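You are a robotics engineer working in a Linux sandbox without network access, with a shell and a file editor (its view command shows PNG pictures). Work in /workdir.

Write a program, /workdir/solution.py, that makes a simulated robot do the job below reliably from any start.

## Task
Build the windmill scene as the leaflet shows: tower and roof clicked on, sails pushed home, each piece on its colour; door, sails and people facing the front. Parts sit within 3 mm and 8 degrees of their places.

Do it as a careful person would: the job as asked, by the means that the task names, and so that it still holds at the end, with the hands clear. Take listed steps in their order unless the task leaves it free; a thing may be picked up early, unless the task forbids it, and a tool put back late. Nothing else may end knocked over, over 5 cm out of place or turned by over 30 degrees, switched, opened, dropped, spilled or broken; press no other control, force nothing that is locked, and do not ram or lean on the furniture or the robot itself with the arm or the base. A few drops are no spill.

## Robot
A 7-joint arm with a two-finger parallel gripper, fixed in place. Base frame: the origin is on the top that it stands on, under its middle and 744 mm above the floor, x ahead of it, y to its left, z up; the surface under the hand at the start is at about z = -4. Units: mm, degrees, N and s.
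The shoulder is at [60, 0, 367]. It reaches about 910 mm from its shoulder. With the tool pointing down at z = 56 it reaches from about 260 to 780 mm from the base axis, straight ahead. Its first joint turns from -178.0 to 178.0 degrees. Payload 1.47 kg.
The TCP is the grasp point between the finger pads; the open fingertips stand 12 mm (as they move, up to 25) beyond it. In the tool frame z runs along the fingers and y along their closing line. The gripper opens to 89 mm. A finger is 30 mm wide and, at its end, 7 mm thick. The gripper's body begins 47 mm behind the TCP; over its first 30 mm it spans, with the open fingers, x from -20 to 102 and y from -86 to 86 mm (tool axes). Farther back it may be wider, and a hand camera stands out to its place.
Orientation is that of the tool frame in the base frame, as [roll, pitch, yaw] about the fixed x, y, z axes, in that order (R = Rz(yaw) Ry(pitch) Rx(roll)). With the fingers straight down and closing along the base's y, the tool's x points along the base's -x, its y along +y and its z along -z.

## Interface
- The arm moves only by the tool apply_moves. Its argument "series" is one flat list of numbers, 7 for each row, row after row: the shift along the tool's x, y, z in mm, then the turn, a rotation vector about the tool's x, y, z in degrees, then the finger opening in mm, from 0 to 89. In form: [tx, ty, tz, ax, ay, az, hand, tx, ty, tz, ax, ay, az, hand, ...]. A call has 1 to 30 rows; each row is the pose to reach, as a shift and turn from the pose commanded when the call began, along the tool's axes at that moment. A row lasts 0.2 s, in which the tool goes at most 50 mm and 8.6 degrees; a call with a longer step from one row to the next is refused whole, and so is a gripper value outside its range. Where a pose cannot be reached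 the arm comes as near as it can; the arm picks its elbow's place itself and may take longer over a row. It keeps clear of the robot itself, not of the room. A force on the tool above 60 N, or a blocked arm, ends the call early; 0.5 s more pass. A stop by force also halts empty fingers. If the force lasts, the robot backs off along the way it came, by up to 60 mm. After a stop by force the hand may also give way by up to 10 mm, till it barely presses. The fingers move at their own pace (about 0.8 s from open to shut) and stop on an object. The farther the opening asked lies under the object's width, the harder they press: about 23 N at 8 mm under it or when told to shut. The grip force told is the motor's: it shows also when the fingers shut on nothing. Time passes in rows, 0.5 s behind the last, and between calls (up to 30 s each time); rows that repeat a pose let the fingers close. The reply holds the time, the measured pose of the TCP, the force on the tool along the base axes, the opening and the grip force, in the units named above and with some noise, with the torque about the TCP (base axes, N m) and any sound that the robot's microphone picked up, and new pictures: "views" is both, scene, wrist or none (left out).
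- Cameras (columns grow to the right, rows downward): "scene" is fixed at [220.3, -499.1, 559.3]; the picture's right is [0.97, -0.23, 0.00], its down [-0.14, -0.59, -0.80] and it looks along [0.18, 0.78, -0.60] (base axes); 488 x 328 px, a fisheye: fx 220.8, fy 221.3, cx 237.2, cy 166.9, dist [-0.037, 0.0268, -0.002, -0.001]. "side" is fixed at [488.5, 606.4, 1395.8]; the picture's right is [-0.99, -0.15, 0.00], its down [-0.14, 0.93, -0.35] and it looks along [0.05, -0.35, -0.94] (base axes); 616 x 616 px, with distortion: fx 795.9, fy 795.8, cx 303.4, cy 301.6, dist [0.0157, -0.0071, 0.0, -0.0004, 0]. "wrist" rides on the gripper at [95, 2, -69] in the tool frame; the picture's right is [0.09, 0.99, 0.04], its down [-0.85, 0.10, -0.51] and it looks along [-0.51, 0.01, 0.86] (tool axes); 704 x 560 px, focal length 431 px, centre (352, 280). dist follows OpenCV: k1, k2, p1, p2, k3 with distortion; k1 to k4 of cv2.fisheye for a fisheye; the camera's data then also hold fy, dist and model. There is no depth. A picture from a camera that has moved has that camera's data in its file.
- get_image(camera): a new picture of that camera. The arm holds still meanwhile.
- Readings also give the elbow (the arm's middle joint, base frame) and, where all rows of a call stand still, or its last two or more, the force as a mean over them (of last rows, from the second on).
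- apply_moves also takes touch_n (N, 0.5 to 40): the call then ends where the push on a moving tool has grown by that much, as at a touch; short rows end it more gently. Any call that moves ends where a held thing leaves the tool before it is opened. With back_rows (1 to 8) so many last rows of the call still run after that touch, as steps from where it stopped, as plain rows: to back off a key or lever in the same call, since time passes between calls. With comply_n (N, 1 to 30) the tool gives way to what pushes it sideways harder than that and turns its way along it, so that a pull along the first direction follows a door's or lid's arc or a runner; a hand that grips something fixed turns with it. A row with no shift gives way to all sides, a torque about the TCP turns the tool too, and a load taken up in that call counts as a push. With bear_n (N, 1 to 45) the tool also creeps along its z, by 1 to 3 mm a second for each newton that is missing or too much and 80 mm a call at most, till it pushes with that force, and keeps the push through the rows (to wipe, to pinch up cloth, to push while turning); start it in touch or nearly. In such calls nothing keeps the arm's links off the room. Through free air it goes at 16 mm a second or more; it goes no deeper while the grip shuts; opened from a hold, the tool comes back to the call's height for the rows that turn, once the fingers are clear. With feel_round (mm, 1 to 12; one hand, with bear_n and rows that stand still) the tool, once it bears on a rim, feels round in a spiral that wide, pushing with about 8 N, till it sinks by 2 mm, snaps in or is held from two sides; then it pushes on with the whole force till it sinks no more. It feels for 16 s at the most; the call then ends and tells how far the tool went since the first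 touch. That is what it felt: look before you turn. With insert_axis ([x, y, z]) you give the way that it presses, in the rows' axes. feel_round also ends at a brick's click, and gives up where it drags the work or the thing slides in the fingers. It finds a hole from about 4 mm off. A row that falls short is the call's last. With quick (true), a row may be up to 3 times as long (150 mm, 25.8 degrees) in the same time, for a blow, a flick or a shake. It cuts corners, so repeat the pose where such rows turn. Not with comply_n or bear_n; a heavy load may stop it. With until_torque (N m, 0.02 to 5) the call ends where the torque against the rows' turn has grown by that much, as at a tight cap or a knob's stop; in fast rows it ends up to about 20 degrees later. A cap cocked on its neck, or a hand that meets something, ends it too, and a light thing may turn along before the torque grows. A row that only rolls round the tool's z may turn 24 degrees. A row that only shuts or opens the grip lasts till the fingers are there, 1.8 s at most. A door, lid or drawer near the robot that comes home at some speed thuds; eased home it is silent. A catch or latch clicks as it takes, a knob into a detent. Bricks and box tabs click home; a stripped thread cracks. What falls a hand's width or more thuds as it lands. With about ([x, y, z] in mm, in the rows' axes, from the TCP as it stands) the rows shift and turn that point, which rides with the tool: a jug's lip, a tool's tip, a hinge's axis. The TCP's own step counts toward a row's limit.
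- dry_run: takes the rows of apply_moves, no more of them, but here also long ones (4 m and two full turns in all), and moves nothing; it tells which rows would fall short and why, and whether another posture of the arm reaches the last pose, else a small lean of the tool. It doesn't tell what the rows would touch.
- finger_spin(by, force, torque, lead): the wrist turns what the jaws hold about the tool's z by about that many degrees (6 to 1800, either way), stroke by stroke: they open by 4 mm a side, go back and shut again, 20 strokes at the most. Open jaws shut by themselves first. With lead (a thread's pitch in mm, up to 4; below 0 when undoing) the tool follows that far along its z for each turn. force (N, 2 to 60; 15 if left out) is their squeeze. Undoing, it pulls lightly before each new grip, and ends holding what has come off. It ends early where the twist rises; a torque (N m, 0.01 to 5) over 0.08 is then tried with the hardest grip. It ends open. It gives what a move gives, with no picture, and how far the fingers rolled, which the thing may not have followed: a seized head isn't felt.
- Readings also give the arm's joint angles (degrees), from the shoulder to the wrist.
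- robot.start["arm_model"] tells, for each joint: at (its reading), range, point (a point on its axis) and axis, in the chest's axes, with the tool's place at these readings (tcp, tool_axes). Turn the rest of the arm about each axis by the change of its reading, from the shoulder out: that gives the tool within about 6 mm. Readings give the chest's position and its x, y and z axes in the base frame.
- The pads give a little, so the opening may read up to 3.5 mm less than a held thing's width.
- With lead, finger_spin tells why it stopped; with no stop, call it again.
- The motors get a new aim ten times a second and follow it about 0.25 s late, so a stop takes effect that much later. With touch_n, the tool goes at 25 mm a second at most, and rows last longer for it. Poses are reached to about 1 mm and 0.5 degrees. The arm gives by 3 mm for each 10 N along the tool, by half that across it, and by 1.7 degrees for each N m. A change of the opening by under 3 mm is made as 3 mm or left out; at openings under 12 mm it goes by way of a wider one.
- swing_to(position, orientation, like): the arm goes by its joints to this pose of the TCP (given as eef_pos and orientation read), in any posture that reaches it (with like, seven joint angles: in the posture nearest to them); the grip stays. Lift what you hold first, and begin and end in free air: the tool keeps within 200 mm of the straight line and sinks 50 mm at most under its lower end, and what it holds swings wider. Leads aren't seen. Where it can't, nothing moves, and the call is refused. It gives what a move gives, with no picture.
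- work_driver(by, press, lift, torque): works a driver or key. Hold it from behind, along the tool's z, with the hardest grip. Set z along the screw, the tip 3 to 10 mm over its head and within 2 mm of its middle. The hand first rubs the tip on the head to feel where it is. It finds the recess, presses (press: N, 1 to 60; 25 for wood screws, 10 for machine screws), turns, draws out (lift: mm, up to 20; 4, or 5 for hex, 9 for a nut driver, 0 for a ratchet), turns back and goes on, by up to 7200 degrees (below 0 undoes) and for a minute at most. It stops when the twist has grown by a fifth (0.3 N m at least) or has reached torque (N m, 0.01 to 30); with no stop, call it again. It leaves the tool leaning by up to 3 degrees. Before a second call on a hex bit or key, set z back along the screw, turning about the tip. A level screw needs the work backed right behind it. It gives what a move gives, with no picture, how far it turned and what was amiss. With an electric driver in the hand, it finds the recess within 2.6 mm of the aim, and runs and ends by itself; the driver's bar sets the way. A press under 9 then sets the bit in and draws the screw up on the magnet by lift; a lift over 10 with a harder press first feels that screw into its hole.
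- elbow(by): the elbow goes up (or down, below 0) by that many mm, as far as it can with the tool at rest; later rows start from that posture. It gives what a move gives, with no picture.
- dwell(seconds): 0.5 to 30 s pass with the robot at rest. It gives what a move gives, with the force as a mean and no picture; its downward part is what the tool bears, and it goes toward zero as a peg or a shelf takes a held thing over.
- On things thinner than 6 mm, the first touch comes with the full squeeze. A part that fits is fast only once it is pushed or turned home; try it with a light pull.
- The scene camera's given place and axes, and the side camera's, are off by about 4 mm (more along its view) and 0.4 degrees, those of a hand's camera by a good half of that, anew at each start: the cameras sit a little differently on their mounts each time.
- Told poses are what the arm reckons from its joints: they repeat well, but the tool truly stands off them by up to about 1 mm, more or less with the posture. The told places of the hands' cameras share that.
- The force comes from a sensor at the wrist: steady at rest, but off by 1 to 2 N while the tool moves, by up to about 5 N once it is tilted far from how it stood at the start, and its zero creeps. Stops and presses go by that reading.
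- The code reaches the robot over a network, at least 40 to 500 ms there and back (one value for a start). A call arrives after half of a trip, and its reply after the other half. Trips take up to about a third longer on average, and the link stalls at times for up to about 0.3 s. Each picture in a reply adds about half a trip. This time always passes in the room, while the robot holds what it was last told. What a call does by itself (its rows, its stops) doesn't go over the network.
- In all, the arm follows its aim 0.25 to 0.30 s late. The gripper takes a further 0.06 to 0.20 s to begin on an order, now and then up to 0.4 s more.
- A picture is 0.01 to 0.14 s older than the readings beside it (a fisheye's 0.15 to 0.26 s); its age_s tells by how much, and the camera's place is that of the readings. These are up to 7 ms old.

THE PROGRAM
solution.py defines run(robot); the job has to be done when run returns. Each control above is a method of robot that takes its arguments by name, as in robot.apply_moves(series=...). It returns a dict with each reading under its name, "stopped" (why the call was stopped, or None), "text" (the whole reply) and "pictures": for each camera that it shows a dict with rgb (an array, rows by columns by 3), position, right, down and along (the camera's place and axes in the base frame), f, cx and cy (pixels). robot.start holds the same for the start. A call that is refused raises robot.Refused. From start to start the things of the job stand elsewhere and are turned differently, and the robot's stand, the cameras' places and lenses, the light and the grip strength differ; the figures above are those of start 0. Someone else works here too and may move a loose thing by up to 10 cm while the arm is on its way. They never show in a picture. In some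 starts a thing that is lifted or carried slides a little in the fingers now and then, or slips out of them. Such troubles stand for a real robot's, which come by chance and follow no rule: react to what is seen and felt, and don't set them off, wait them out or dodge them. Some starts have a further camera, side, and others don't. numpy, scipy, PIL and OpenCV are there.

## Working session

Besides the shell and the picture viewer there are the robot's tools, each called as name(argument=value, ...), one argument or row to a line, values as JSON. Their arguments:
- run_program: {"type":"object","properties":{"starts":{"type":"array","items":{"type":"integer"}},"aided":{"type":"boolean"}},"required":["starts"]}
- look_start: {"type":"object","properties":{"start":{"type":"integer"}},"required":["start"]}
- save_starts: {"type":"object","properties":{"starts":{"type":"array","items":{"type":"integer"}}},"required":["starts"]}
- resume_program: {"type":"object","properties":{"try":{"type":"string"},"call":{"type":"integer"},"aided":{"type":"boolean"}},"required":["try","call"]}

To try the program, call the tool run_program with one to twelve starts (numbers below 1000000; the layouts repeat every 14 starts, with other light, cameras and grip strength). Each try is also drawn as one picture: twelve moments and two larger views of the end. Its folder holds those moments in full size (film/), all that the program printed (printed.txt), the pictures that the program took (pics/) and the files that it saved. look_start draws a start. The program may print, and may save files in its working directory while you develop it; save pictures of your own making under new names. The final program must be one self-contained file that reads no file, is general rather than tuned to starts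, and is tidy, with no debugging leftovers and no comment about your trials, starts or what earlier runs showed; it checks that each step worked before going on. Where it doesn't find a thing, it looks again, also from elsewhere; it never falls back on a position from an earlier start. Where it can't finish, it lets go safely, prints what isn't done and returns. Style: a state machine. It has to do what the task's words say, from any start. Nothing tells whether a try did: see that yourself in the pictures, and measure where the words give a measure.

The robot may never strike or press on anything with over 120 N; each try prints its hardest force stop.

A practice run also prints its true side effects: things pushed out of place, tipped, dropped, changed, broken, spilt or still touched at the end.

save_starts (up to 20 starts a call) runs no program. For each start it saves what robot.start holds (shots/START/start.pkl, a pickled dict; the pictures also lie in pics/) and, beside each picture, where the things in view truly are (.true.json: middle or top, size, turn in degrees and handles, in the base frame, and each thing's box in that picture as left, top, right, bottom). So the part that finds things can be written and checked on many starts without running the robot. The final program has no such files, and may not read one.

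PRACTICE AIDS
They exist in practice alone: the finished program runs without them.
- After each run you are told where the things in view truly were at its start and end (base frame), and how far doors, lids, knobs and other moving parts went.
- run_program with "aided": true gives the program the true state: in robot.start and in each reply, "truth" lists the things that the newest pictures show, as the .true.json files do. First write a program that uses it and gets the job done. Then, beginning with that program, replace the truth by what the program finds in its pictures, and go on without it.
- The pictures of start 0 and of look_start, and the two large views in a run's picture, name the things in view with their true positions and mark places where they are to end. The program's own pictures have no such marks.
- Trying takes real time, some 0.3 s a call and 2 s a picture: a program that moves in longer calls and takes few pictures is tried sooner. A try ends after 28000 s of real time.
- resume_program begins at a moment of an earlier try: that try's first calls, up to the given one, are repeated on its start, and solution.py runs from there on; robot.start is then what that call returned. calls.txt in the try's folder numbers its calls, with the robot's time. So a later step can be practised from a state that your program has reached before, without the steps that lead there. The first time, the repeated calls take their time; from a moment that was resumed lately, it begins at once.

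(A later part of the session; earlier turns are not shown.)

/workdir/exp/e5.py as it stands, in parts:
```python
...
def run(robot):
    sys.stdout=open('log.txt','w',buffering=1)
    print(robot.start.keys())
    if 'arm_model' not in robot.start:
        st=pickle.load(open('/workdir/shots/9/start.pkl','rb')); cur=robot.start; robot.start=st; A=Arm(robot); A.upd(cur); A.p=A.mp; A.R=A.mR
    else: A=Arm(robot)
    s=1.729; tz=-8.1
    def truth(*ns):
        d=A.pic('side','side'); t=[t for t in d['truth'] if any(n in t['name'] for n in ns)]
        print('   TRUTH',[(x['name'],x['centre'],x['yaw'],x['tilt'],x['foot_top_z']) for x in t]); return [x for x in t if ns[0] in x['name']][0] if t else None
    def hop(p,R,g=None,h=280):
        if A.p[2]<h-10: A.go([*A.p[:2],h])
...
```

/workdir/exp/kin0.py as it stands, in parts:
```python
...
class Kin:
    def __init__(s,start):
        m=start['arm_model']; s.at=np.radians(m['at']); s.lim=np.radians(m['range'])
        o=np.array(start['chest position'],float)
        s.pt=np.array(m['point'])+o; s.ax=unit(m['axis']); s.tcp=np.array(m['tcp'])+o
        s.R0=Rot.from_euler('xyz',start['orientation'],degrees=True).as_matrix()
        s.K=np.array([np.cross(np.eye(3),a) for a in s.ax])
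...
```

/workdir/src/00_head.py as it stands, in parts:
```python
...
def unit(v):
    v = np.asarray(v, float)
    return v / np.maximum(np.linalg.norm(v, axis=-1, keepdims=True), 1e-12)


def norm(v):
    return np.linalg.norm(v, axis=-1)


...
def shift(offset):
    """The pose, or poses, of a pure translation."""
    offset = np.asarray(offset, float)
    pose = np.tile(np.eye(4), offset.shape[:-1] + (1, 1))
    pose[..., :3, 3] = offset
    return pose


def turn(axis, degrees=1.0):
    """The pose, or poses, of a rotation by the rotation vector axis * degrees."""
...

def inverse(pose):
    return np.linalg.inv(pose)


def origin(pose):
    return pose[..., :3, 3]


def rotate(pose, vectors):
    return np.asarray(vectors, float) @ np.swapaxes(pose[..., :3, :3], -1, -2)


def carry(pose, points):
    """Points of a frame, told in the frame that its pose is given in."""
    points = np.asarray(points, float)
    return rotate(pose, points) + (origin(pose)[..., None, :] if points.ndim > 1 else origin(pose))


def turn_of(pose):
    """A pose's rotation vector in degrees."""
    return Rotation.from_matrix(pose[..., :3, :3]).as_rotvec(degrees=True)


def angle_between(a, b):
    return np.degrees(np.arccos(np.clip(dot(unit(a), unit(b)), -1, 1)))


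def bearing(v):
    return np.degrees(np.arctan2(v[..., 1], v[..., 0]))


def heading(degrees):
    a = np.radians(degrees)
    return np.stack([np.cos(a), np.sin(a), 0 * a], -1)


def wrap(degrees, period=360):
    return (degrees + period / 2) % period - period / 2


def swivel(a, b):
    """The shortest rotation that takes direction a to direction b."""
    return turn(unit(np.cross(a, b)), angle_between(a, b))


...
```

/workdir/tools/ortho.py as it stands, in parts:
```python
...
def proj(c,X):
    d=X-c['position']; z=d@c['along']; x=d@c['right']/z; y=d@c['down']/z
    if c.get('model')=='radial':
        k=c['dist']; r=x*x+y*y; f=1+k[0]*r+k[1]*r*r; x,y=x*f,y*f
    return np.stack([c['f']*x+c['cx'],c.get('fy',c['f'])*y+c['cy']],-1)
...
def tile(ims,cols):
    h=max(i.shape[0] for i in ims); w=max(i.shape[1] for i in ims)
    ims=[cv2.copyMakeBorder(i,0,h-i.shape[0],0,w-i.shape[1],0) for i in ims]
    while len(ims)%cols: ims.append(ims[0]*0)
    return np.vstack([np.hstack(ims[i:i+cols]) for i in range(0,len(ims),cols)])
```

View /workdir/tmp/a.png

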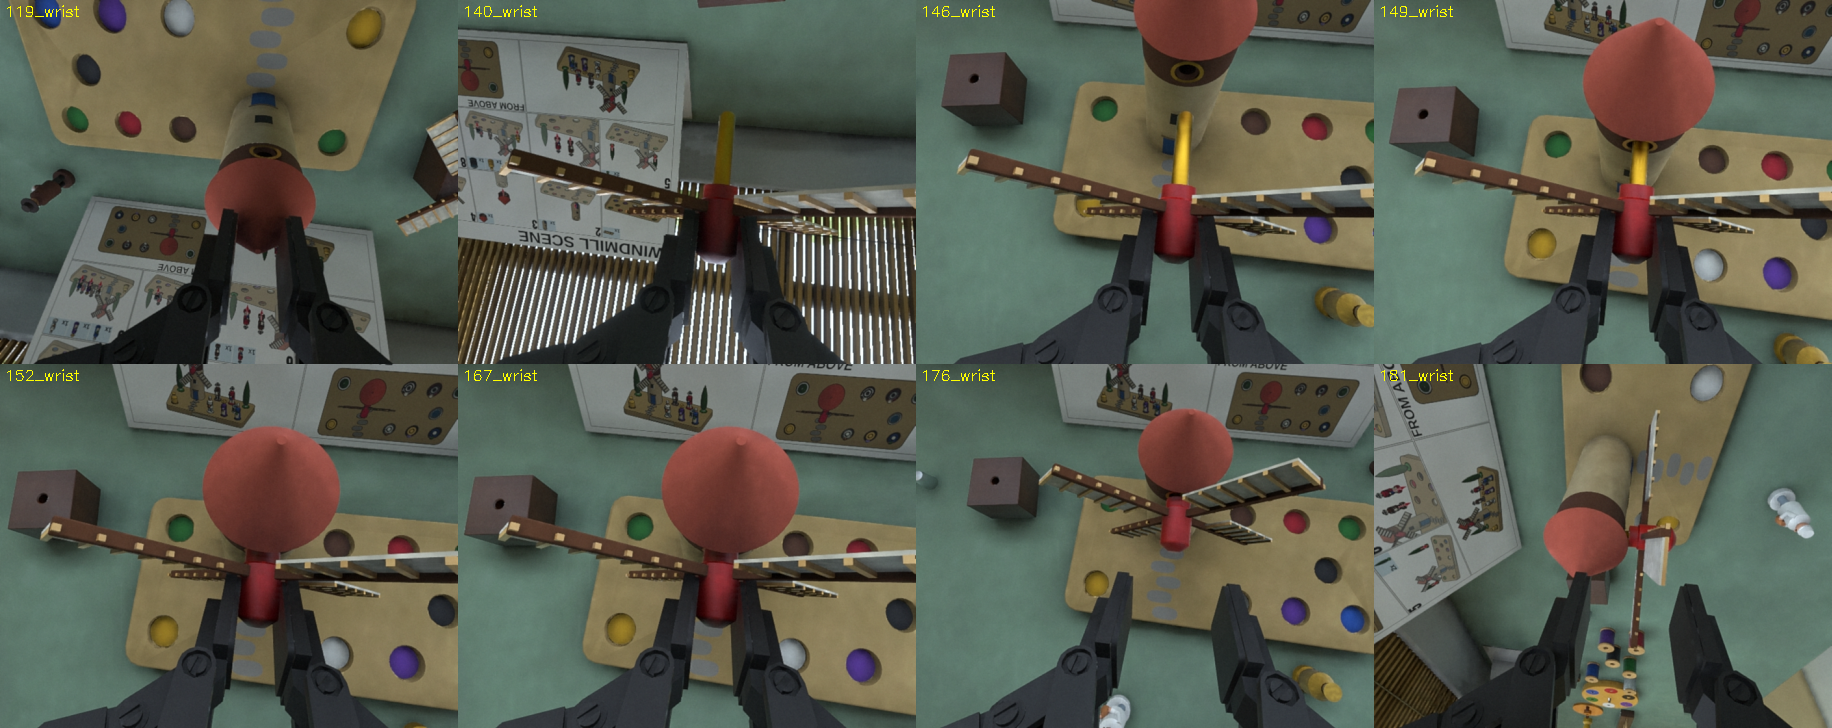

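```bash
cd /workdir
python - <<'E'
import pickle,numpy as np
P=pickle.load(open('/workdir/runs/006_start0/pics.pkl','rb'))
for i,p in enumerate(P): print(i,p['tag'],p['cam'],p['w'],p['p'].round(),np.degrees(p['q']).round())
E
cat tools/ortho.py
```

```text
0 grip side 88.8 [650. 401. 797.] [ 60.  20. -31.  62. -58.  27. -45.]
1 fing wrist 88.8 [650. 401. 797.] [ 60.  20. -31.  62. -58.  27. -45.]
2 grip side 88.8 [650. 401. 797.] [ 63.  20. -34.  62. -56.  26.  44.]
3 fing wrist 88.8 [650. 401. 797.] [ 63.  20. -34.  62. -56.  26.  44.]
4 grip side 60.1 [650. 401. 797.] [ 63.  20. -34.  62. -56.  26.  44.]
5 fing wrist 60.1 [650. 401. 797.] [ 63.  20. -34.  62. -56.  26.  44.]
6 grip side 30.0 [650. 401. 797.] [ 63.  20. -34.  62. -56.  26.  44.]
7 fing wrist 30.0 [650. 401. 797.] [ 63.  20. -34.  62. -56.  26.  44.]
8 grip side 0.0 [650. 401. 797.] [ 63.  20. -34.  62. -56.  26.  44.]
9 fing wrist 0.0 [650. 401. 797.] [ 63.  20. -34.  62. -56.  26.  44.]
10 grip side 88.8 [650. 401. 798.] [ 62.  20. -33.  62. -57.  26. 135.]
11 fing wrist 88.8 [650. 401. 798.] [ 62.  20. -33.  62. -57.  26. 135.]
12 grip side 88.8 [650. 401. 798.] [  59.   20.  -28.   62.  -59.   28. -135.]
13 fing wrist 88.8 [650. 401. 798.] [  59.   20.  -28.   62.  -59.   28. -135.]
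14 grip side 60.1 [650. 401. 798.] [  59.   20.  -28.   62.  -59.   28. -135.]
15 fing wrist 60.1 [650. 401. 798.] [  59.   20.  -28.   62.  -59.   28. -135.]
16 grip side 30.0 [650. 401. 798.] [  59.   20.  -28.   62.  -59.   28. -135.]
17 fing wrist 30.0 [650. 401. 798.] [  59.   20.  -28.   62.  -59.   28. -135.]
18 grip side 0.0 [650. 401. 798.] [  59.   20.  -28.   62.  -59.   28. -135.]
19 fing wrist 0.0 [650. 401. 798.] [  59.   20.  -28.   62.  -59.   28. -135.]
20 box wrist 88.8 [325.   6. 311.] [  1. -28.  -0. 144.   0.  78.   1.]
21 box wrist 88.8 [192. 302. 311.] [ 64. -14.   2. 133.   2.  76.   5.]
22 box wrist 88.8 [ 204. -295.  310.] [-62. -14.  -2. 133.  -1.  76.  -3.]
23 box wrist 88.8 [-56. 325. 311.] [110. -12.  -3. 131.   4.  75.  16.]
24 side side 88.8 [-56. 325. 311.] [110. -12.  -3. 131.   4.  75.  16.]
import numpy as np,cv2,pickle
def proj(c,X):
    d=X-c['position']; z=d@c['along']; x=d@c['right']/z; y=d@c['down']/z
    if c.get('model')=='radial':
        k=c['dist']; r=x*x+y*y; f=1+k[0]*r+k[1]*r*r; x,y=x*f,y*f
    return np.stack([c['f']*x+c['cx'],c.get('fy',c['f'])*y+c['cy']],-1)
def ortho(c,o,u,v,ur,vr,ppm,grid=10,gam=.7,lab=2):
    U,V=np.meshgrid(np.arange(ur[0],ur[1],1/ppm),np.arange(vr[1],vr[0],-1/ppm))
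    X=np.array(o)+U[...,None]*u+V[...,None]*v; px=(proj(c,X)+c.get('off',0)).astype(np.float32)
    im=cv2.remap(c['rgb'][:,:,::-1].copy(),px[...,0],px[...,1],cv2.INTER_CUBIC); im=(255*(im/255.)**gam).astype(np.uint8)
    ov=im.copy()
    for a in range(int(np.ceil(ur[0]/grid))*grid,ur[1],grid):
        x=int(round((a-ur[0])*ppm)); cv2.line(ov,(x,0),(x,9999),(0,255,255) if a else (0,0,255),1)
    for a in range(int(np.ceil(vr[0]/grid))*grid,vr[1],grid):
        y=int(round((vr[1]-a)*ppm)); cv2.line(ov,(0,y),(9999,y),(0,255,255) if a else (0,0,255),1)
    im=cv2.addWeighted(im,.75,ov,.25,0)
    for a in range(int(np.ceil(ur[0]/grid/lab))*grid*lab,ur[1],grid*lab): cv2.putText(im,str(a),(int((a-ur[0])*ppm)-6,im.shape[0]-3),0,.35,(255,255,255),1)
    for a in range(int(np.ceil(vr[0]/grid/lab))*grid*lab,vr[1],grid*lab): cv2.putText(im,str(a),(0,int((vr[1]-a)*ppm)+4),0,.35,(255,255,255),1)
    return im
def tile(ims,cols):
    h=max(i.shape[0] for i in ims); w=max(i.shape[1] for i in ims)
    ims=[cv2.copyMakeBorder(i,0,h-i.shape[0],0,w-i.shape[1],0) for i in ims]
    while len(ims)%cols: ims.append(ims[0]*0)
    return np.vstack([np.hstack(ims[i:i+cols]) for i in range(0,len(ims),cols)])
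```

```bash
cd /workdir && cat > src/40_body.py <<'E'

# ---------------------------------------------------------------- the robot's body

WIDE_OPEN = 89
FAR = 30                # gaps beyond this count alike

# Boxes are rows of (x from, x to, y from, y to, z from, z to, radius of the edges) in their link's frame.
HAND = [(-22, 28, -53, 53, -85, -47, 6), (-38, 38, -53, 53, -155, -85, 16), (-57, -30, -16, 16, -124, -83, 2),
        (70, 113, -24, 22, -106, -57, 8), (30, 85, -12, 12, -135, -90, 8), (-20, 20, -62, 0, -185, -150, 8),
        (-42, 42, -42, 42, -310, -115, 40)]
UPPER_ARM = [(-60, 60, -60, 60, -300, 0, 58), (-10, 110, -100, 100, -60, 60, 55)]
FOREARM = [(-55, 55, -60, 100, -330, 55, 52)]
WRIST = [(-55, 120, -70, 60, -55, 55, 50)]


def fingertip(opening):
    """How far the fingertips stand beyond the TCP: the fingers swing on links of 55 mm."""
    return np.sqrt(55 ** 2 - (opening / 2 - 8.9) ** 2) - 30.5


def finger_boxes(opening):
    inner, tip = opening / 2, fingertip(opening)
    spans = [(0, 7.5, -10, 0), (0, 14.5, -45, -10), (2, 25, -58, -36), (0, 41, -85, -50)]
    return [(-16, 16, *sorted((side * (inner + a), side * (inner + b))), tip + back, tip + front, 2)
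            for side in (-1, 1) for a, b, back, front in spans]


def box_gaps(points, boxes):
    """Distances of points from boxes, negative inside."""
    radius = boxes[..., 6]
    beyond = np.maximum(boxes[..., 0:6:2] - points, points - boxes[..., 1:6:2]) + radius[..., None]
    outside = np.maximum(beyond, 0)
    return np.sqrt(np.einsum("...i,...i", outside, outside)) - radius


def box_corners(box):
    return np.array(list(product(box[0:2], box[2:4], box[4:6])), float)


def lattice(*spans):
    """All points of a grid; each span is (from, to, step)."""
    axes = [np.linspace(a, b, 1 + int(np.ceil((b - a) / step))) for a, b, step in spans]
    return np.stack(np.meshgrid(*axes, indexing="ij"), -1).reshape(-1, len(spans))


def column(middle, radius, top):
    angle, height = lattice((0, 360, 700 / radius), (0, top, 14)).T
    return np.add(middle, radius * heading(angle) + height[:, None] * Z)


# The robot's own stand: its plate, the foot under it and the mast behind.
PLATE = (-145, 144, -131, 226, 76, 104)
STAND = np.vstack([lattice((*PLATE[0:2], 9), (*PLATE[2:4], 9), (*PLATE[4:6], 28)),
                   column((0, 0, 0), 116, 76), column((-108, 178, 0), 45, 900)])


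class Obstacles:
    """Points that the robot has to keep clear of, in bundles of neighbours, and the table top."""

    def __init__(self, clouds, table):
        points = np.vstack(clouds).astype(np.float32)
        points = np.resize(points, (1, 2 ** int(np.ceil(np.log2(len(points)))), 3))
        while points.shape[1] > 32:
            widest = np.ptp(points, axis=1).argmax(1)
            order = np.take_along_axis(points, widest[:, None, None], 2).argsort(1)
            points = np.take_along_axis(points, order, 1).reshape(2 * len(points), -1, 3)
        self.points, self.table = points, table
        self.middles = (points.max(1) + points.min(1)) / 2
        self.radii = norm(points - self.middles[:, None]).max(1)

    def gaps(self, poses, boxes):
        """How near a link's boxes come to anything, for each of the link's poses."""
        poses, boxes = np.float32(poses), np.float32(boxes)
        if len(poses) > 100:
            return np.concatenate([self.gaps(some, boxes) for some in np.array_split(poses, 2)])
        core = boxes[:, :6].reshape(-1, 3, 2) + boxes[:, 6, None, None] * [1, -1]
        lowest = (poses[:, None, 2, :3, None] * core).min(3).sum(2) - boxes[:, 6]
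        gaps = np.minimum(lowest.min(1) + poses[:, 2, 3] - self.table, FAR)
        axes, places = poses[:, :3, :3], origin(poses)[:, None]
        middles = (self.middles - places) @ axes
        whole = np.where([1, 0, 1, 0, 1, 0, 1], boxes.min(0), boxes.max(0))
        pose, bundle = np.nonzero(box_gaps(middles, whole) - self.radii < gaps[:, None])
        rough = box_gaps(middles[pose, bundle][:, None], boxes)
        np.minimum.at(gaps, pose, rough.min(1) + self.radii[bundle])
        pair, box = np.nonzero(rough - self.radii[bundle, None] < gaps[pose, None])
        pose, bundle = pose[pair], bundle[pair]
        fine = box_gaps((self.points[bundle] - places[pose]) @ axes[pose], boxes[box, None])
        np.minimum.at(gaps, pose, fine.min(1))
        return gaps


def pose_in(reading):
    pose = shift(reading["eef_pos"])
    pose[:3, :3] = Rotation.from_euler("xyz", reading["orientation"], degrees=True).as_matrix()
    return pose


class Chain:
    """The arm's joints.  Every method takes and gives many postures or poses at once."""

    def __init__(self, start):
        model = start["arm_model"]
        self.at, self.limits = np.array(model["at"]), np.array(model["range"]).T
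        self.shoulder = np.add(model["point"][0], start["chest position"])
        self.points = np.add(model["point"], start["chest position"])
        self.axes = unit(model["axis"])
        self.crosses = np.cross(np.eye(3), self.axes[:, None])
        self.tool = pose_in(start)
        self.links = [(joint, self.frame(*axes), boxes) for joint, axes, boxes in
                      [(2, (2, 3, 2), UPPER_ARM), (4, (5, 5, 4), FOREARM), (5, (5, 5, 6), WRIST)]]

    def frame(self, point, y, z):
        frame = shift(self.points[point])
        frame[:3, :3] = np.stack([np.cross(self.axes[y], self.axes[z]), self.axes[y], self.axes[z]], 1)
        return frame

    def motions(self, joints):
        """How each link is moved from where it is at the start."""
        angle = np.radians(joints - self.at)[..., None, None]
        own = np.tile(np.eye(4), angle.shape)
        own[..., :3, :3] += np.sin(angle) * self.crosses + (1 - np.cos(angle)) * (self.crosses @ self.crosses)
        own[..., :3, 3] = self.points - np.einsum("njab,jb->nja", own[..., :3, :3], self.points)
        for joint in range(1, 7):
            own[:, joint] = own[:, joint - 1] @ own[:, joint]
        return own

    def poses(self, joints):
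        return self.motions(joints)[:, 6] @ self.tool

    def jacobians(self, joints):
        """The tool's poses, and how the joints move it; 5 mm count as much as a degree."""
        motions = self.motions(joints)
        tool = motions[:, 6] @ self.tool
        axes = np.einsum("njab,jb->nja", motions[..., :3, :3], self.axes)
        points = np.einsum("njab,jb->nja", motions[..., :3, :3], self.points) + origin(motions)
        sweep = np.radians(np.cross(axes, origin(tool)[:, None] - points)) / 5
        return tool, np.concatenate([sweep, axes], 2).swapaxes(1, 2)

    def plain_postures(self, goals):
        """First guesses: the arm in one plane, elbow up, with its last joint turned to suit."""
        joints = np.tile([0.0, 10, 0, 115, 0, 45, 0], (len(goals), 1))
        joints[:, 0] = bearing(origin(goals) - 150 * goals[:, :3, 2] - self.shoulder)
        tool = self.poses(joints)
        tool = swivel(tool[:, :3, 2], goals[:, :3, 2]) @ tool
        joints[:, 6] = turn_of(inverse(tool) @ goals)[:, 2]
        return joints

    def solve(self, goals, like=None, rounds=24):
        """Postures that come as near as they can to the goals, and how awkward each is (infinite if short)."""
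        joints = self.plain_postures(goals) if like is None else np.array(like, float)
        for left in range(rounds, -1, -1):
            tool, jacobian = self.jacobians(joints)
            error = np.hstack([(origin(goals) - origin(tool)) / 5, turn_of(goals @ inverse(tool))])
            square = jacobian @ jacobian.swapaxes(1, 2)
            if left:
                wish = -joints * [0, 0, 0.5, 0, 0.25, 0, 0]
                wish[:, 6] = np.clip(joints[:, 6], -155, 155) - joints[:, 6]
                wish *= like is None and left > 4
                rest = error - np.einsum("nij,nj->ni", jacobian, wish)
                step = wish + (np.linalg.solve(square + 2e-3 * np.eye(6), rest[..., None]) * jacobian).sum(1)
                joints += step / np.maximum(1, abs(step).max(1, keepdims=True) / 20)
                if like is None:
                    joints[:, 6] = wrap(joints[:, 6])
                joints[:, 3] = np.maximum(joints[:, 3], 12)
        slack = np.minimum(joints - self.limits[0], self.limits[1] - joints).min(1)
        agility = np.sqrt(abs(np.linalg.eigvalsh(square)[:, 0]))
        strain = (8 / np.maximum(slack, 1)) ** 2 + (0.1 / (agility + 1e-3)) ** 2 + (joints[:, 2] / 60) ** 2
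        return joints, np.where((norm(error) < 0.15) & (slack > 3), strain, np.inf)

    def gaps(self, joints, obstacles):
        """How near the arm's links come to anything in each posture."""
        motions = self.motions(joints)
        return np.min([obstacles.gaps(motions[:, joint] @ frame, boxes) for joint, frame, boxes in self.links], 0)
E
python - <<'E'
s=open('/workdir/src/00_head.py').read()
s=s.replace('''def inverse(pose):
    return np.linalg.inv(pose)
''','''def inverse(pose):
    return np.linalg.inv(pose)
''')
open('/workdir/src/00_head.py','w').write(s)
E
cat > tmp/b1.py <<'E'
import sys,pickle,time,glob,json
sys.path.insert(0,'/workdir/tools')
from ortho import *
for f in ('00_head','40_body'): exec(open(f'/workdir/src/{f}.py').read())
np.set_printoptions(suppress=True,precision=2,linewidth=200)
st=pickle.load(open('/workdir/shots/0/start.pkl','rb')); C=Chain(st)
for j,fr,b in C.links: print(j,carry(inverse(fr),C.points).round())
for q4 in range(-10,40,5):
    q=np.array([[0,90,0,q4,0,0,0.]]); m=C.motions(q); print(q4,norm(carry(m[0,4],C.points[5])-C.shoulder))
def draw(c,T,boxes,im,k,o):
    u=unit(np.random.default_rng(0).normal(size=(200,3)))
    for b in boxes:
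        b=np.array(b,float); r=b[6]; core=b[:6]+r*np.array([1,-1]*3)
        pts=(box_corners(core)[:,None]+r*u).reshape(-1,3)
        px=(proj(c,carry(T,pts))-o)*k
        cv2.polylines(im,[cv2.convexHull(px.astype(np.int32))],True,(0,255,255),1)
def show(c,C,q,w,half,k,ctr=-100):
    m=C.motions(q[None])[0]; T=m[6]@C.tool
    o=(proj(c,carry(T,[0,0,ctr]))-half)
    im=cv2.warpAffine((255*(c['rgb'][:,:,::-1]/255)**.7).astype(np.uint8),np.array([[k,0,-k*o[0]],[0,k,-k*o[1]]]),(int(2*half*k),)*2,flags=cv2.INTER_CUBIC)
    draw(c,T,HAND+finger_boxes(w),im,k,o)
    for j,fr,b in C.links: draw(c,m[j]@fr,b,im,k,o)
    return im
P=pickle.load(open('/workdir/runs/006_start0/pics.pkl','rb'))
ims=[show(P[i],C,np.degrees(P[i]['q']),P[i]['w'],230,1.0) for i in (0,2,6,10,12,16)]
for s in (0,5,9,3,12,4):
    st=pickle.load(open(f'/workdir/shots/{s}/start.pkl','rb')); C2=Chain(st)
    ims.append(show(st['pictures']['side'],C2,np.array(st['joint angles']),89,230,1.0,-300))
cv2.imwrite('/workdir/tmp/a.png',tile(ims,4))
E
python tmp/b1.py
```

```text
2 [[   0.   -0. -293.]
 [   0.   -0. -293.]
 [   0.   -0.    0.]
 [  53.   -0.   -0.]
 [ 389.   -0. -101.]
 [ 389.   -0. -101.]
 [ 458.    0. -203.]]
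4 [[ 358.   -2. -244.]
 [ 358.   -2. -244.]
 [ 103.   -1. -388.]
 [  77.   -1. -342.]
 [   0.   -0.   -0.]
 [   0.   -0.   -0.]
 [  54.   -0.  111.]]
5 [[375.  -2. 217.]
 [375.  -2. 217.]
 [395.  -1. -75.]
 [342.  -1. -79.]
 [ -0.  -0.   0.]
 [ -0.  -0.   0.]
 [-76.   0.  97.]]
-10 622.3989525949924
-5 629.7688947940503
0 635.9492108500933
5 640.9278709390966
10 644.6951916186962
15 647.2438497034867
20 648.5688929301803
25 648.6677472500678
30 647.5402206442395
35 645.1885034088606
```

View /workdir/tmp/a.png

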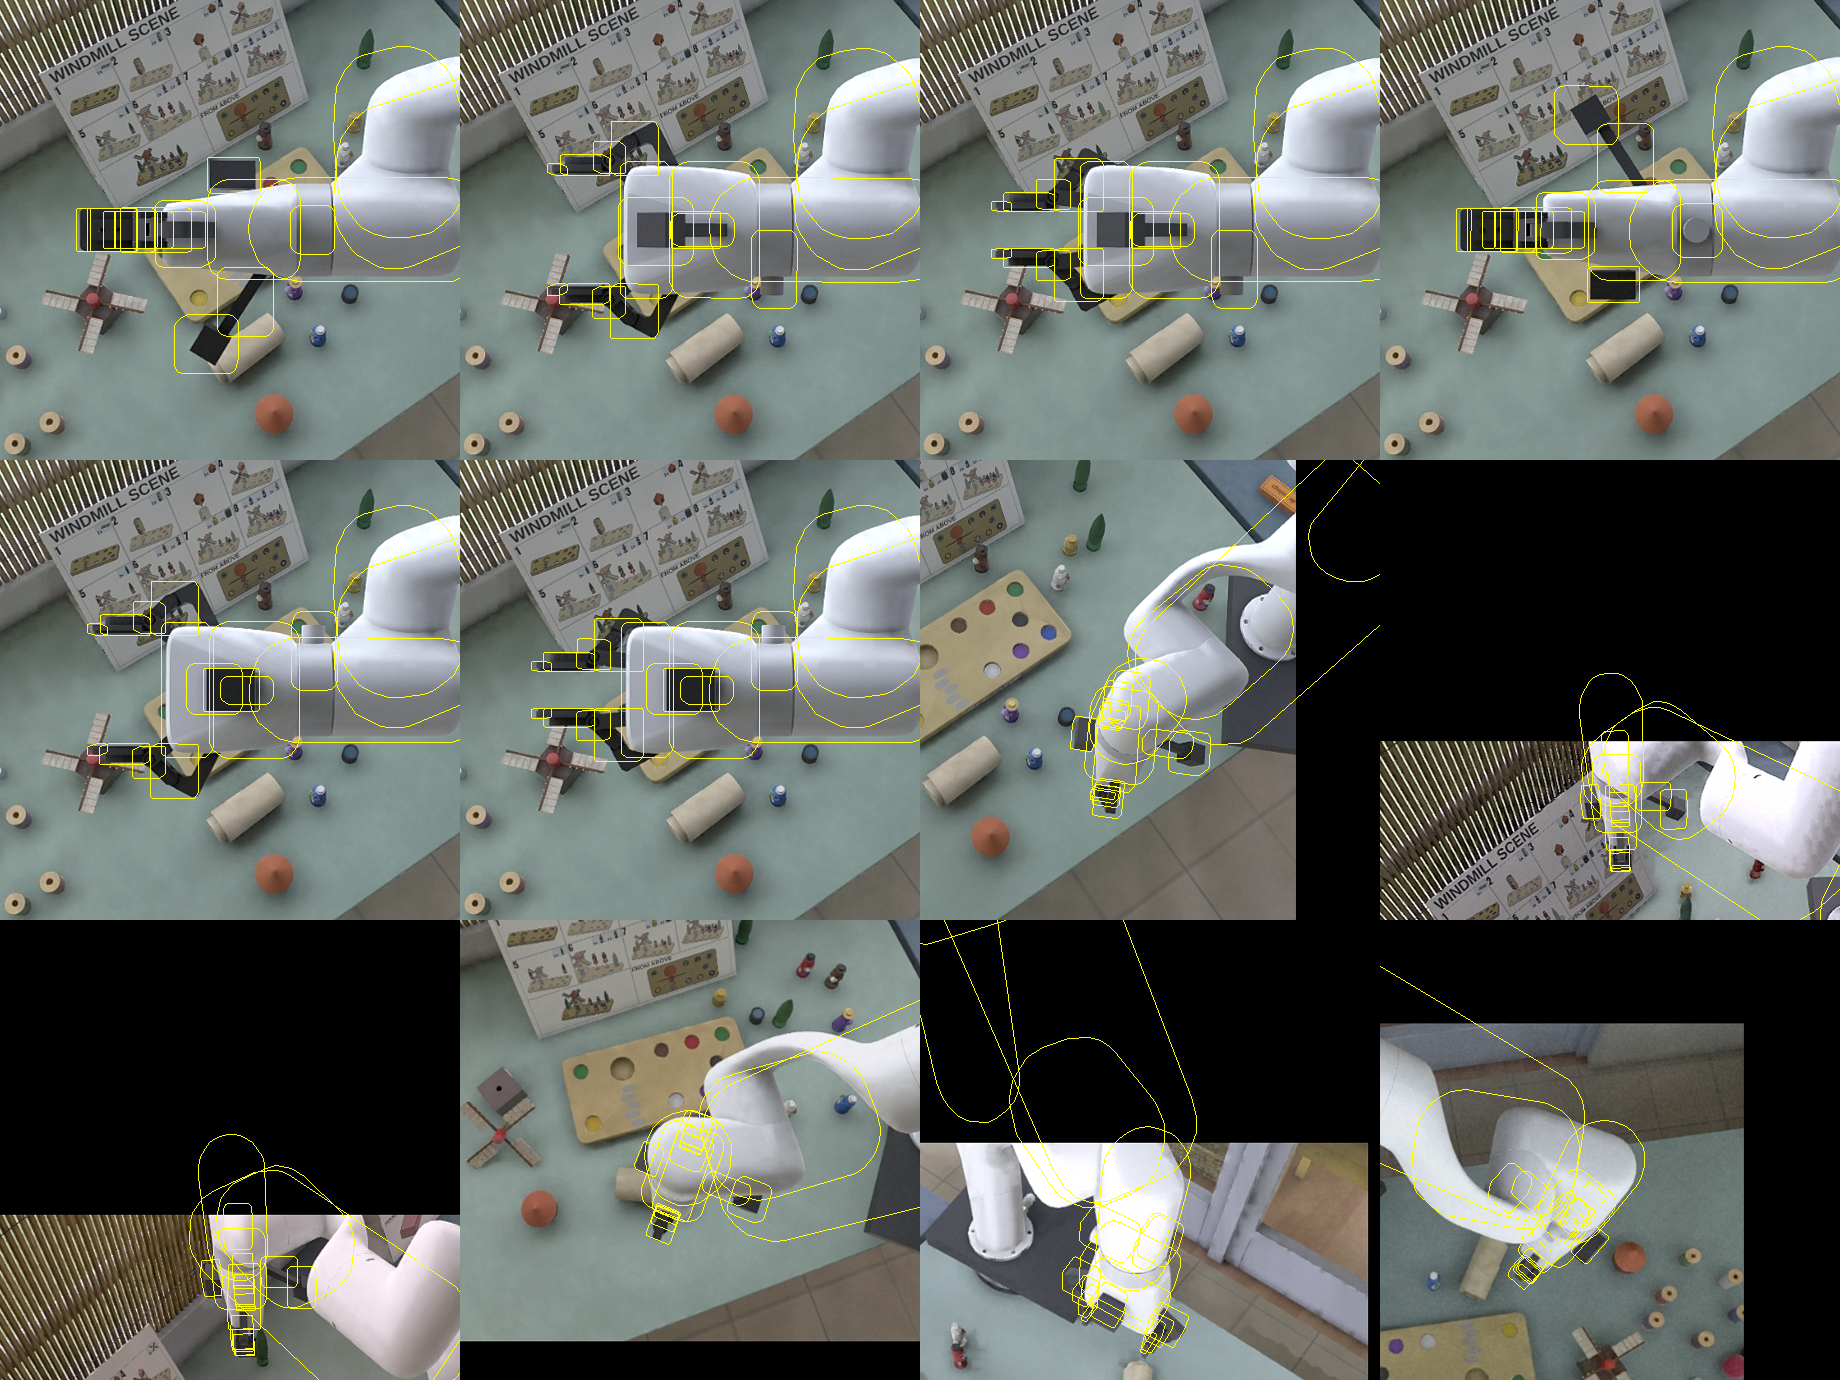

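```bash
cd /workdir && python - <<'E'
s=open('src/40_body.py').read()
s=s.replace("WRIST = [(-55, 120, -70, 60, -55, 55, 50)]","WRIST = [(-120, 50, -70, 60, -50, 50, 45)]")
s=s.replace("FOREARM = [(-55, 55, -60, 100, -330, 55, 52)]","FOREARM = [(-50, 50, -75, 108, -60, 50, 35), (-50, 50, -50, 108, -330, 0, 45)]")
s=s.replace("np.maximum(joints[:, 3], 12)","np.maximum(joints[:, 3], 27)").replace("(0, 41, -85, -50)]","(0, 41, -100, -50)]")
open('src/40_body.py','w').write(s)
s=open('tmp/b1.py').read()
s=s.replace("for i in (0,2,6,10,12,16)]","for i in (0,24)]")
s+='''
rng=np.random.default_rng(0); N=600
pos=heading(rng.uniform(-90,90,N))*rng.uniform(130,850,N)[:,None]+[60,0,50]
G=shift(pos)@turn(Z,rng.uniform(-180,180,N))@turn(X,180)@turn(Y,rng.choice([0,0,15,-15,30,-30,45,-45],N))
for r in (12,16,24,60):
    t=time.time(); q,c=C.solve(G,rounds=r); print(r,time.time()-t,np.isfinite(c).sum(),(c<2).sum(),np.percentile(c[np.isfinite(c)],[10,50,90]))
r=np.arange(100,760,20.); G=shift(np.c_[r+60,0*r,0*r+50])@turn(X,180); q,c=C.solve(G)
print(np.c_[r,q,c])
O=Obstacles([STAND],0); t=time.time(); g=C.gaps(q,O); g2=O.gaps(G,HAND+finger_boxes(40)); print(time.time()-t,g,g2)
'''
open('tmp/b1.py','w').write(s)
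E
python tmp/b1.py | tail -42
```

```text
20 648.5688929301803
25 648.6677472500678
30 647.5402206442395
35 645.1885034088606
12 0.05939745903015137 433 414 [0.1  0.3  1.15]
16 0.07379984855651855 440 417 [0.1  0.3  1.13]
24 0.10470318794250488 441 422 [0.1  0.3  1.13]
60 0.25052690505981445 441 422 [0.1  0.3  1.13]
[[100.     0.11  19.61  -0.01 193.75   0.05 -33.32   0.05    inf]
 [120.     0.11  13.45  -0.02 191.63   0.07 -25.04   0.03    inf]
 [140.     0.12  10.53  -0.02 188.92   0.09 -19.41   0.      inf]
 [160.     0.12   9.38  -0.03 185.88   0.11 -15.21  -0.02    inf]
 [180.     0.14   9.21  -0.05 182.64   0.13 -11.81  -0.04    inf]
 [200.     0.16   9.63  -0.07 179.29   0.14  -8.88  -0.05    inf]
 [220.     0.19  10.44  -0.11 175.85   0.13  -6.25  -0.05   3.01]
 [240.     0.2   11.5   -0.14 172.35   0.08  -3.81  -0.02   1.46]
 [260.     0.19  12.76  -0.15 168.78   0.01  -1.49   0.02   0.97]
 [280.     0.16  14.16  -0.14 165.15  -0.03   0.73   0.05   0.69]
 [300.     0.13  15.68  -0.11 161.46  -0.05   2.9    0.06   0.51]
 [320.     0.1   17.29  -0.09 157.72  -0.06   5.04   0.07   0.39]
 [340.     0.08  18.98  -0.08 153.91  -0.06   7.15   0.07   0.31]
 [360.     0.07  20.75  -0.06 150.04  -0.06   9.25   0.07   0.25]
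 [380.     0.06  22.59  -0.06 146.09  -0.06  11.36   0.06   0.2 ]
 [400.     0.05  24.5   -0.05 142.07  -0.06  13.47   0.06   0.17]
 [420.     0.05  26.48  -0.04 137.95  -0.05  15.61   0.06   0.14]
 [440.     0.04  28.53  -0.04 133.73  -0.05  17.78   0.05   0.12]
 [460.     0.04  30.66  -0.03 129.4   -0.04  19.98   0.05   0.1 ]
 [480.     0.04  32.87  -0.03 124.94  -0.04  22.23   0.04   0.09]
 [500.     0.03  35.17  -0.03 120.33  -0.04  24.54   0.04   0.08]
 [520.     0.03  37.57  -0.02 115.55  -0.04  26.91   0.04   0.07]
 [540.     0.03  40.09  -0.02 110.57  -0.03  29.38   0.04   0.07]
 [560.     0.03  42.75  -0.02 105.35  -0.03  31.94   0.03   0.08]
 [580.     0.02  45.56  -0.02  99.84  -0.03  34.64   0.03   0.08]
 [600.     0.02  48.57  -0.02  93.97  -0.03  37.49   0.03   0.09]
 [620.     0.02  51.84  -0.02  87.65  -0.03  40.56   0.03   0.1 ]
 [640.     0.02  55.43  -0.02  80.72  -0.03  43.89   0.02   0.12]
 [660.     0.02  59.49  -0.01  72.92  -0.02  47.63   0.02   0.15]
 [680.     0.01  64.28  -0.01  63.77  -0.02  51.99   0.02   0.21]
 [700.     0.01  70.49  -0.01  52.    -0.02  57.55   0.02   0.37]
 [720.     0.01  83.01  -0.01  28.56  -0.02  68.48   0.01   7.96]
 [740.     0.01  94.78  -0.01  27.    -0.02  78.17   0.01    inf]]
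0.0023300647735595703 [30. 30. 30. 30. 30. 30. 30. 30. 30. 30. 30. 30. 30. 30. 30. 30. 30. 30. 30. 30. 30. 30. 30. 30. 30. 30. 30. 30. 30. 30. 30. 30. 30.] [-6.   14.   26.63 26.63 26.63 26.63 26.63 26.63 26.63 26.63 26.63 26.63 26.63 26.63 26.63 26.63 26.63 26.63 26.63 26.63 26.63 26.63 26.63 26.63 26.63 26.63 26.63 26.63 26.63 26.63 26.63 26.63 26.63]
```

View /workdir/tmp/a.png

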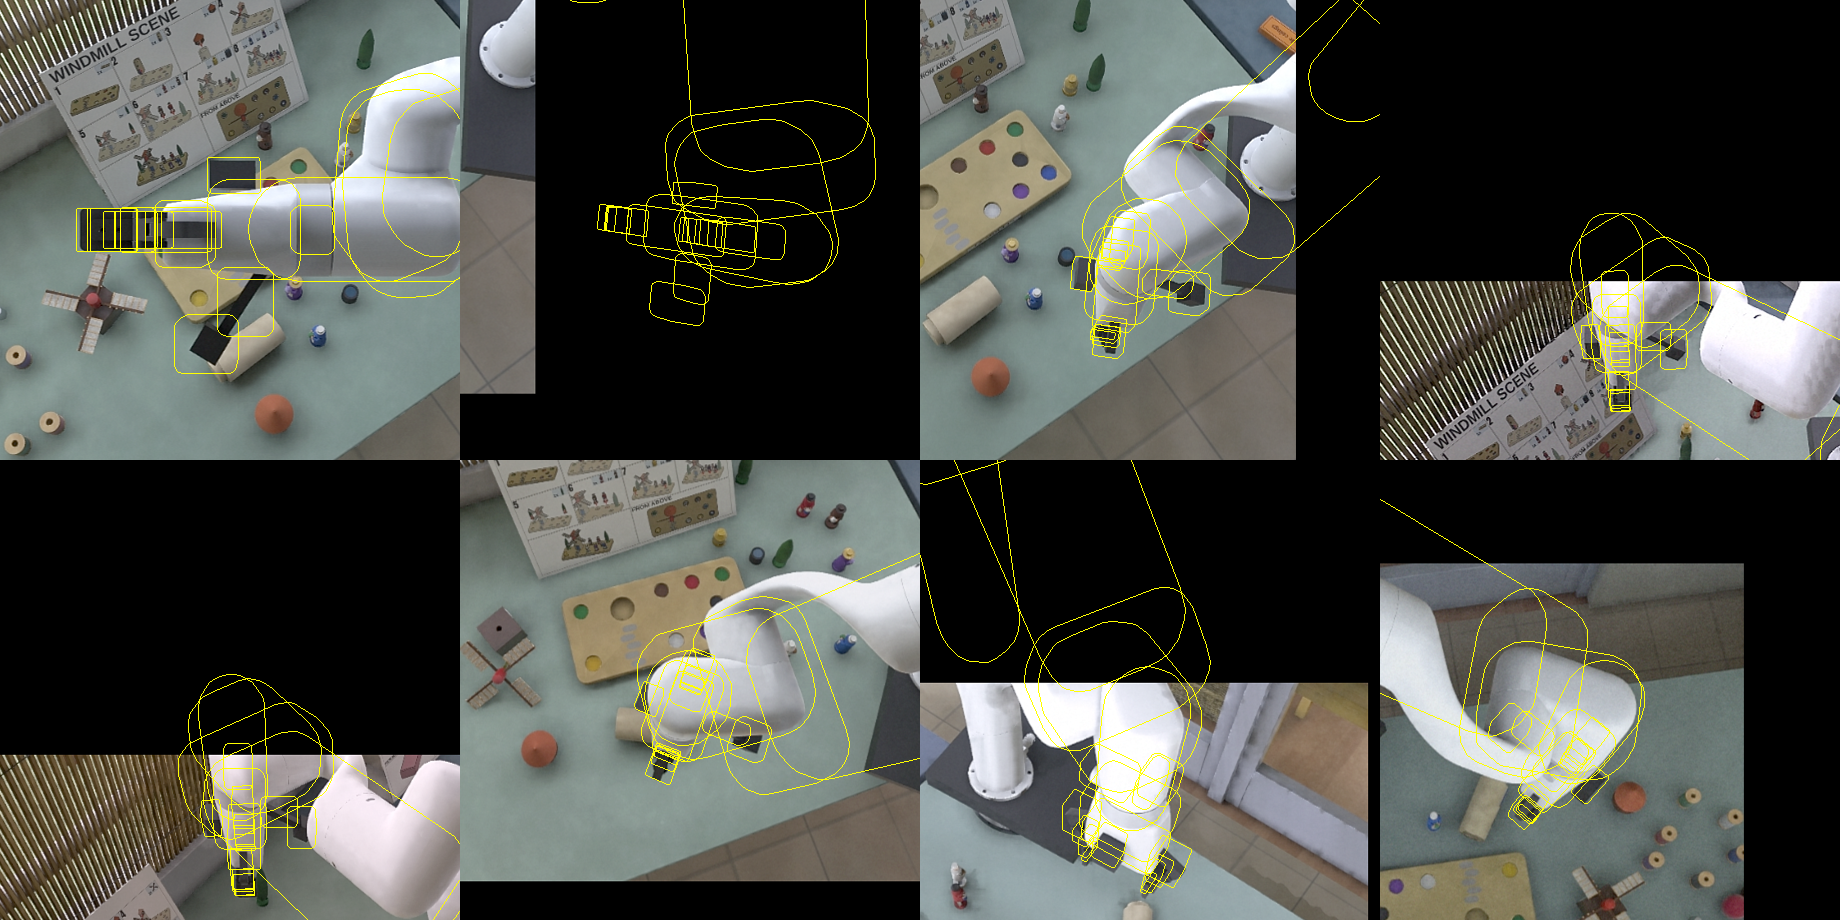

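```bash
cd /workdir && sed -i 's/-75, 108, -60/-75, 116, -60/; s/-50, 108, -330/-50, 116, -330/; s/rounds=24/rounds=20/' src/40_body.py && cat > src/45_arm.py <<'E'

# ---------------------------------------------------------------- moving

BRISK, CAREFUL, CREEP = 120, 25, 6      # speeds in mm a second
ROW_TIME = 0.2
CRUISE_HEIGHTS = (135, 190, 250, 320, 400)
ROUTE_GAP = 22

Load = namedtuple("Load", "pose boxes")     # a held part, in the tool's frame


class Setback(Exception):
    """A step did not work out; the robot has to look again."""


class Arm:
    """Moves the robot, and keeps its latest readings."""

    def __init__(self, robot):
        self.robot, self.chain = robot, Chain(robot.start)
        self.opening, self.load = WIDE_OPEN, None
        self.read(robot.start)
        self.aim = self.pose

    def read(self, reading):
        self.pose, self.joints = pose_in(reading), np.array(reading["joint angles"], float)
        self.width, self.squeeze = reading["grip_width"], reading["gripper_force"]
        self.force = np.array(reading.get("mean force", reading["contact_force"]), float)
        self.stopped, self.heard = reading["stopped"], str(reading.get("heard", ""))

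    def slide(self, goal, speed=BRISK, rest=0, touch=None):
        """Moves the tool straight to a pose.  Tells whether it got there without being stopped."""
        start, way = self.aim, inverse(self.aim) @ goal
        whole = np.r_[origin(way), turn_of(way)]
        count = int(np.ceil(max(min(norm(whole[:3]) / speed / ROW_TIME, 30 - rest), norm(whole[3:]) / 8, 1)))
        rows = [np.r_[whole * min(row / count, 1), self.opening] for row in range(1, count + rest + 1)]
        guard = {"touch_n": touch} if touch else {}
        self.read(self.robot.apply_moves(series=np.ravel(rows).tolist(), **guard))
        if self.stopped and "row's line" in self.stopped:
            got = origin(inverse(start) @ self.pose) @ whole[:3] / max(whole[:3] @ whole[:3], 1e-9)
            self.aim = start @ shift(got * whole[:3]) @ turn(whole[3:], np.clip(got, 0, 1))
        else:
            self.aim = self.pose if self.stopped else goal
        return not self.stopped

    def move_by(self, offset, speed=BRISK, rest=0, touch=None):
        return self.slide(shift(offset) @ self.aim, speed, rest, touch)

    def set_fingers(self, opening):
        if opening != self.opening:
            self.opening = opening
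            self.slide(self.aim, rest=1)

    def swing(self, joints, goal=None):
        """Turns the joints straight to a posture, in stages short enough to be predictable."""
        count = 1 + int(abs(joints - self.joints)[:6].max() / 55)
        stages = np.linspace(self.joints, joints, count + 1)[1:]
        poses = self.chain.poses(stages)
        if goal is not None:
            poses[-1] = goal
        for stage, pose in zip(stages, poses):
            angles = Rotation.from_matrix(pose[:3, :3]).as_euler("xyz", degrees=True)
            try:
                self.read(self.robot.swing_to(position=origin(pose).tolist(), orientation=angles.tolist(),
                                              like=stage.tolist()))
            except self.robot.Refused as refusal:
                raise Setback(f"a swing was refused: {refusal}")
            self.aim = self.pose if self.stopped else pose
            if self.stopped:
                raise Setback(self.stopped)

    def hand_gaps(self, poses, obstacles, opening, load=None):
        gaps = obstacles.gaps(poses, HAND + finger_boxes(opening))
        return np.minimum(gaps, obstacles.gaps(poses @ load.pose, load.boxes)) if load else gaps

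    def lifted(self, joints, height):
        """A posture like this one in which the hand and its load are at least so high."""
        pose = self.chain.poses(joints[None])[0]
        solids = [(pose, HAND + finger_boxes(self.width))]
        if self.load:
            solids.append((pose @ self.load.pose, self.load.boxes))
        rise = height - min(carry(frame, box_corners(box))[:, 2].min() for frame, boxes in solids for box in boxes)
        if rise < 12:
            return joints
        inward = -unit((origin(pose) - self.chain.shoulder) * [1, 1, 0])
        goals = shift(rise * (Z + np.outer([0, 0.25, -0.25, 0.5, -0.5, 1], inward))) @ pose
        postures, strain = self.chain.solve(goals, np.tile(joints, (len(goals), 1)))
        return postures[np.argmax(strain < 12)] if (strain < 12).any() else joints

    def route_slack(self, route, obstacles):
        """By how much a route keeps farther from things than it must; near its ends it may pass closer."""
        levers = [14, 14, 9, 11, 5, 5, 2]       # mm that a degree of each joint can move the hand
        legs = [np.linspace(a, b, 2 + int(norm((b - a) * levers) / 14)) for a, b in zip(route, route[1:])]
        joints = np.vstack(legs)
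        poses = self.chain.poses(joints)
        gaps = np.minimum(self.hand_gaps(poses, obstacles, self.width, self.load), self.chain.gaps(joints, obstacles))
        allowed = [min(0.7 * gaps[end], gaps[end] - 1) + 0.12 * norm(origin(poses) - origin(poses[end]))
                   for end in (0, -1)]
        return (gaps - np.minimum(np.minimum(*allowed), ROUTE_GAP)).min()

    def route_to(self, joints, obstacles):
        """The postures on a clear way up, across and down to a posture, or None."""
        ends = (self.joints, joints)
        for height in CRUISE_HEIGHTS:
            up, down = (self.lifted(end, obstacles.table + height) for end in ends)
            if self.route_slack([self.joints, up, down, joints], obstacles) >= 0:
                return [up, down, joints]
        tucked = [np.array([end[0], -15, 0, 105, 0, 60, end[6]]) for end in ends]
        route = [up, *tucked, down, joints]
        return route if self.route_slack([self.joints, *route], obstacles) >= 0 else None

    def travel(self, goal, joints, obstacles):
        """Takes the tool to a pose in the given posture.  Tells whether there was a clear way."""
        route = self.route_to(joints, obstacles)
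        if route is None:
            return False
        for posture in route[:-1]:
            if abs(posture - self.joints).max() > 0.5 and posture is not joints:
                self.swing(posture)
        self.swing(joints, goal)
        return True
E
cat > exp/e6.py <<'E'
import sys,pickle,time
sys.path.insert(0,'/workdir/tools')
def run(robot):
    sys.stdout=open('log.txt','w',buffering=1); t0=time.time(); print(t0)
    np.set_printoptions(suppress=True,precision=1,linewidth=200)
    arm=Arm(robot); recs=[]; T={}
    def campose(p):
        P=shift(p['position']); P[:3,:3]=Rotation.from_matrix(np.stack([p[k] for k in ("right","down","along")],1)).as_matrix(); return P
    mount=inverse(arm.pose)@campose(robot.start['pictures']['wrist'])
    def note(tr):
        for t in tr or []:
            if 'centre' not in t: continue
            k=t['name']
            if not any(w in k for w in ('figure','mill ','sail','sack','well','hill')): k+=str(np.round(np.array(t['centre'])/30))
            T[k]=t
    note(robot.start['truth'])
    def pic(tag):
        r=robot.get_image(camera='wrist'); p=dict(r['pictures']['wrist']); note(r['truth'])
        p['png']=cv2.imencode('.png',p.pop('rgb'))[1]
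        p.update(tag=tag,tool=arm.pose,w=arm.width,truth=r['truth']); recs.append(p)
    def obst():
        cl=[STAND]
        for t in T.values():
            sz=np.array(t['size']); c=np.array(t['centre'])
            if 'leaflet' in t['name']:
                u,v=lattice((-sz[0]/2,sz[0]/2,12),(-.5,.5,.03)).T; pts=np.c_[u,v*sz[1],v*sz[2]]
                if norm(c[:2])<800: pts=np.vstack([pts,lattice((-700,700,25),(sz[1]/2+20,sz[1]/2+20,1),(-100,500,25))])
            else:
                if 'tower' in t['name']: sz=sz[::-1]
                pts=lattice(*[(-a/2,a/2,12) for a in sz])
            cl.append(carry(shift(c)@turn(Z,t['yaw']),pts))
        return Obstacles(cl,0)
    O=Obstacles([STAND],150)
    out=origin(arm.pose)-arm.chain.shoulder
    arm.move_by(-unit(out*[1,1,0])*max(0,norm(out[:2])-380)+Z*(400-arm.pose[2,3]))
    def facing(az,tilt): return turn(Z,az)@turn(Y,-np.asarray(tilt,float))@turn(X,180)
    ring=[(az,330,480,31) for az in range(-100,101,40)]+[(az,470,480,52) for az in range(105,-106,-30)]
    for az,r,z,tilt in ring:
        R=facing(az,tilt); G=shift([60,0,z]+r*heading(az)-rotate(R,origin(mount)))@R
        q,c=arm.chain.solve(G[None]); ok=arm.travel(G,q[0],O); print('survey',az,ok,q[0],c,arm.joints-q[0]); pic('survey')
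    def look(target,dists,els,taken,tag,O):
        az,el,d,flip=lattice((0,330,30),(*els,12),(*dists,40),(0,1,1)).T
        R=facing(az+180*(1-flip),np.where(flip,121-el,el-59))
        eye=target-rotate(R,mount[:3,2])*d[:,None]; G=shift(eye-rotate(R,origin(mount)))@R
        q,c=arm.chain.solve(G); gap=np.minimum(arm.hand_gaps(G,O,arm.width),arm.chain.gaps(q,O))
        sep=np.min([angle_between(eye-target,e-target) for e in taken]+[np.full(len(az),70.)],0)
        cost=c+np.where(gap<20,np.inf,0)-sep/10+d/80+abs(q-arm.joints).max(1)/100+flip*(121-el)/40
        for i in np.argsort(cost)[:6]:
            try:
                if np.isfinite(cost[i]) and arm.travel(G[i],q[i],O):
                    print(tag,az[i],el[i],d[i],flip[i],q[i],arm.joints-q[i],origin(arm.pose)-origin(G[i]),'%.0f'%(time.time()-t0)); taken.append(eye[i]); pic(tag); return
            except Setback as e: print('SETBACK',e,q[i])
        print('NOLOOK',tag)
    hill=T['plaster hill']; taken=[]
    for dists,els in [((260,300),(60,84)),((280,320),(35,47)),((280,320),(35,47)),((170,210),(59,71)),((170,210),(47,59))]:
        look(np.array(hill['centre']),dists,els,taken,'hill',obst())
    for k in list(T):
        if any(w in k for w in ('figure','mill ','sail c','clay')):
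            taken=[]
            for n in range(2): look(np.array(T[k]['centre']),(190,270),(35,59),taken,T[k]['name'],obst())
    pickle.dump(recs,open('recs.pkl','wb')); print('done',time.time()-t0,time.process_time())
E
cat src/00_head.py src/40_body.py src/45_arm.py exp/e6.py > solution.py; python - <<'E'
import pickle,glob
print({tuple(sorted(pickle.load(open(f,'rb'))['pictures']['wrist'])) for f in glob.glob('/workdir/shots/*/start.pkl')})
print({pickle.load(open(f,'rb'))['pictures']['wrist']['rgb'].shape for f in glob.glob('/workdir/shots/*/start.pkl')})
E
df -h /workdir | tail -1
```

```text
{('age_s', 'along', 'cx', 'cy', 'down', 'f', 'position', 'rgb', 'right')}
{(560, 704, 3)}
/dev/vda        252G  1.9G   80G   3% /
```

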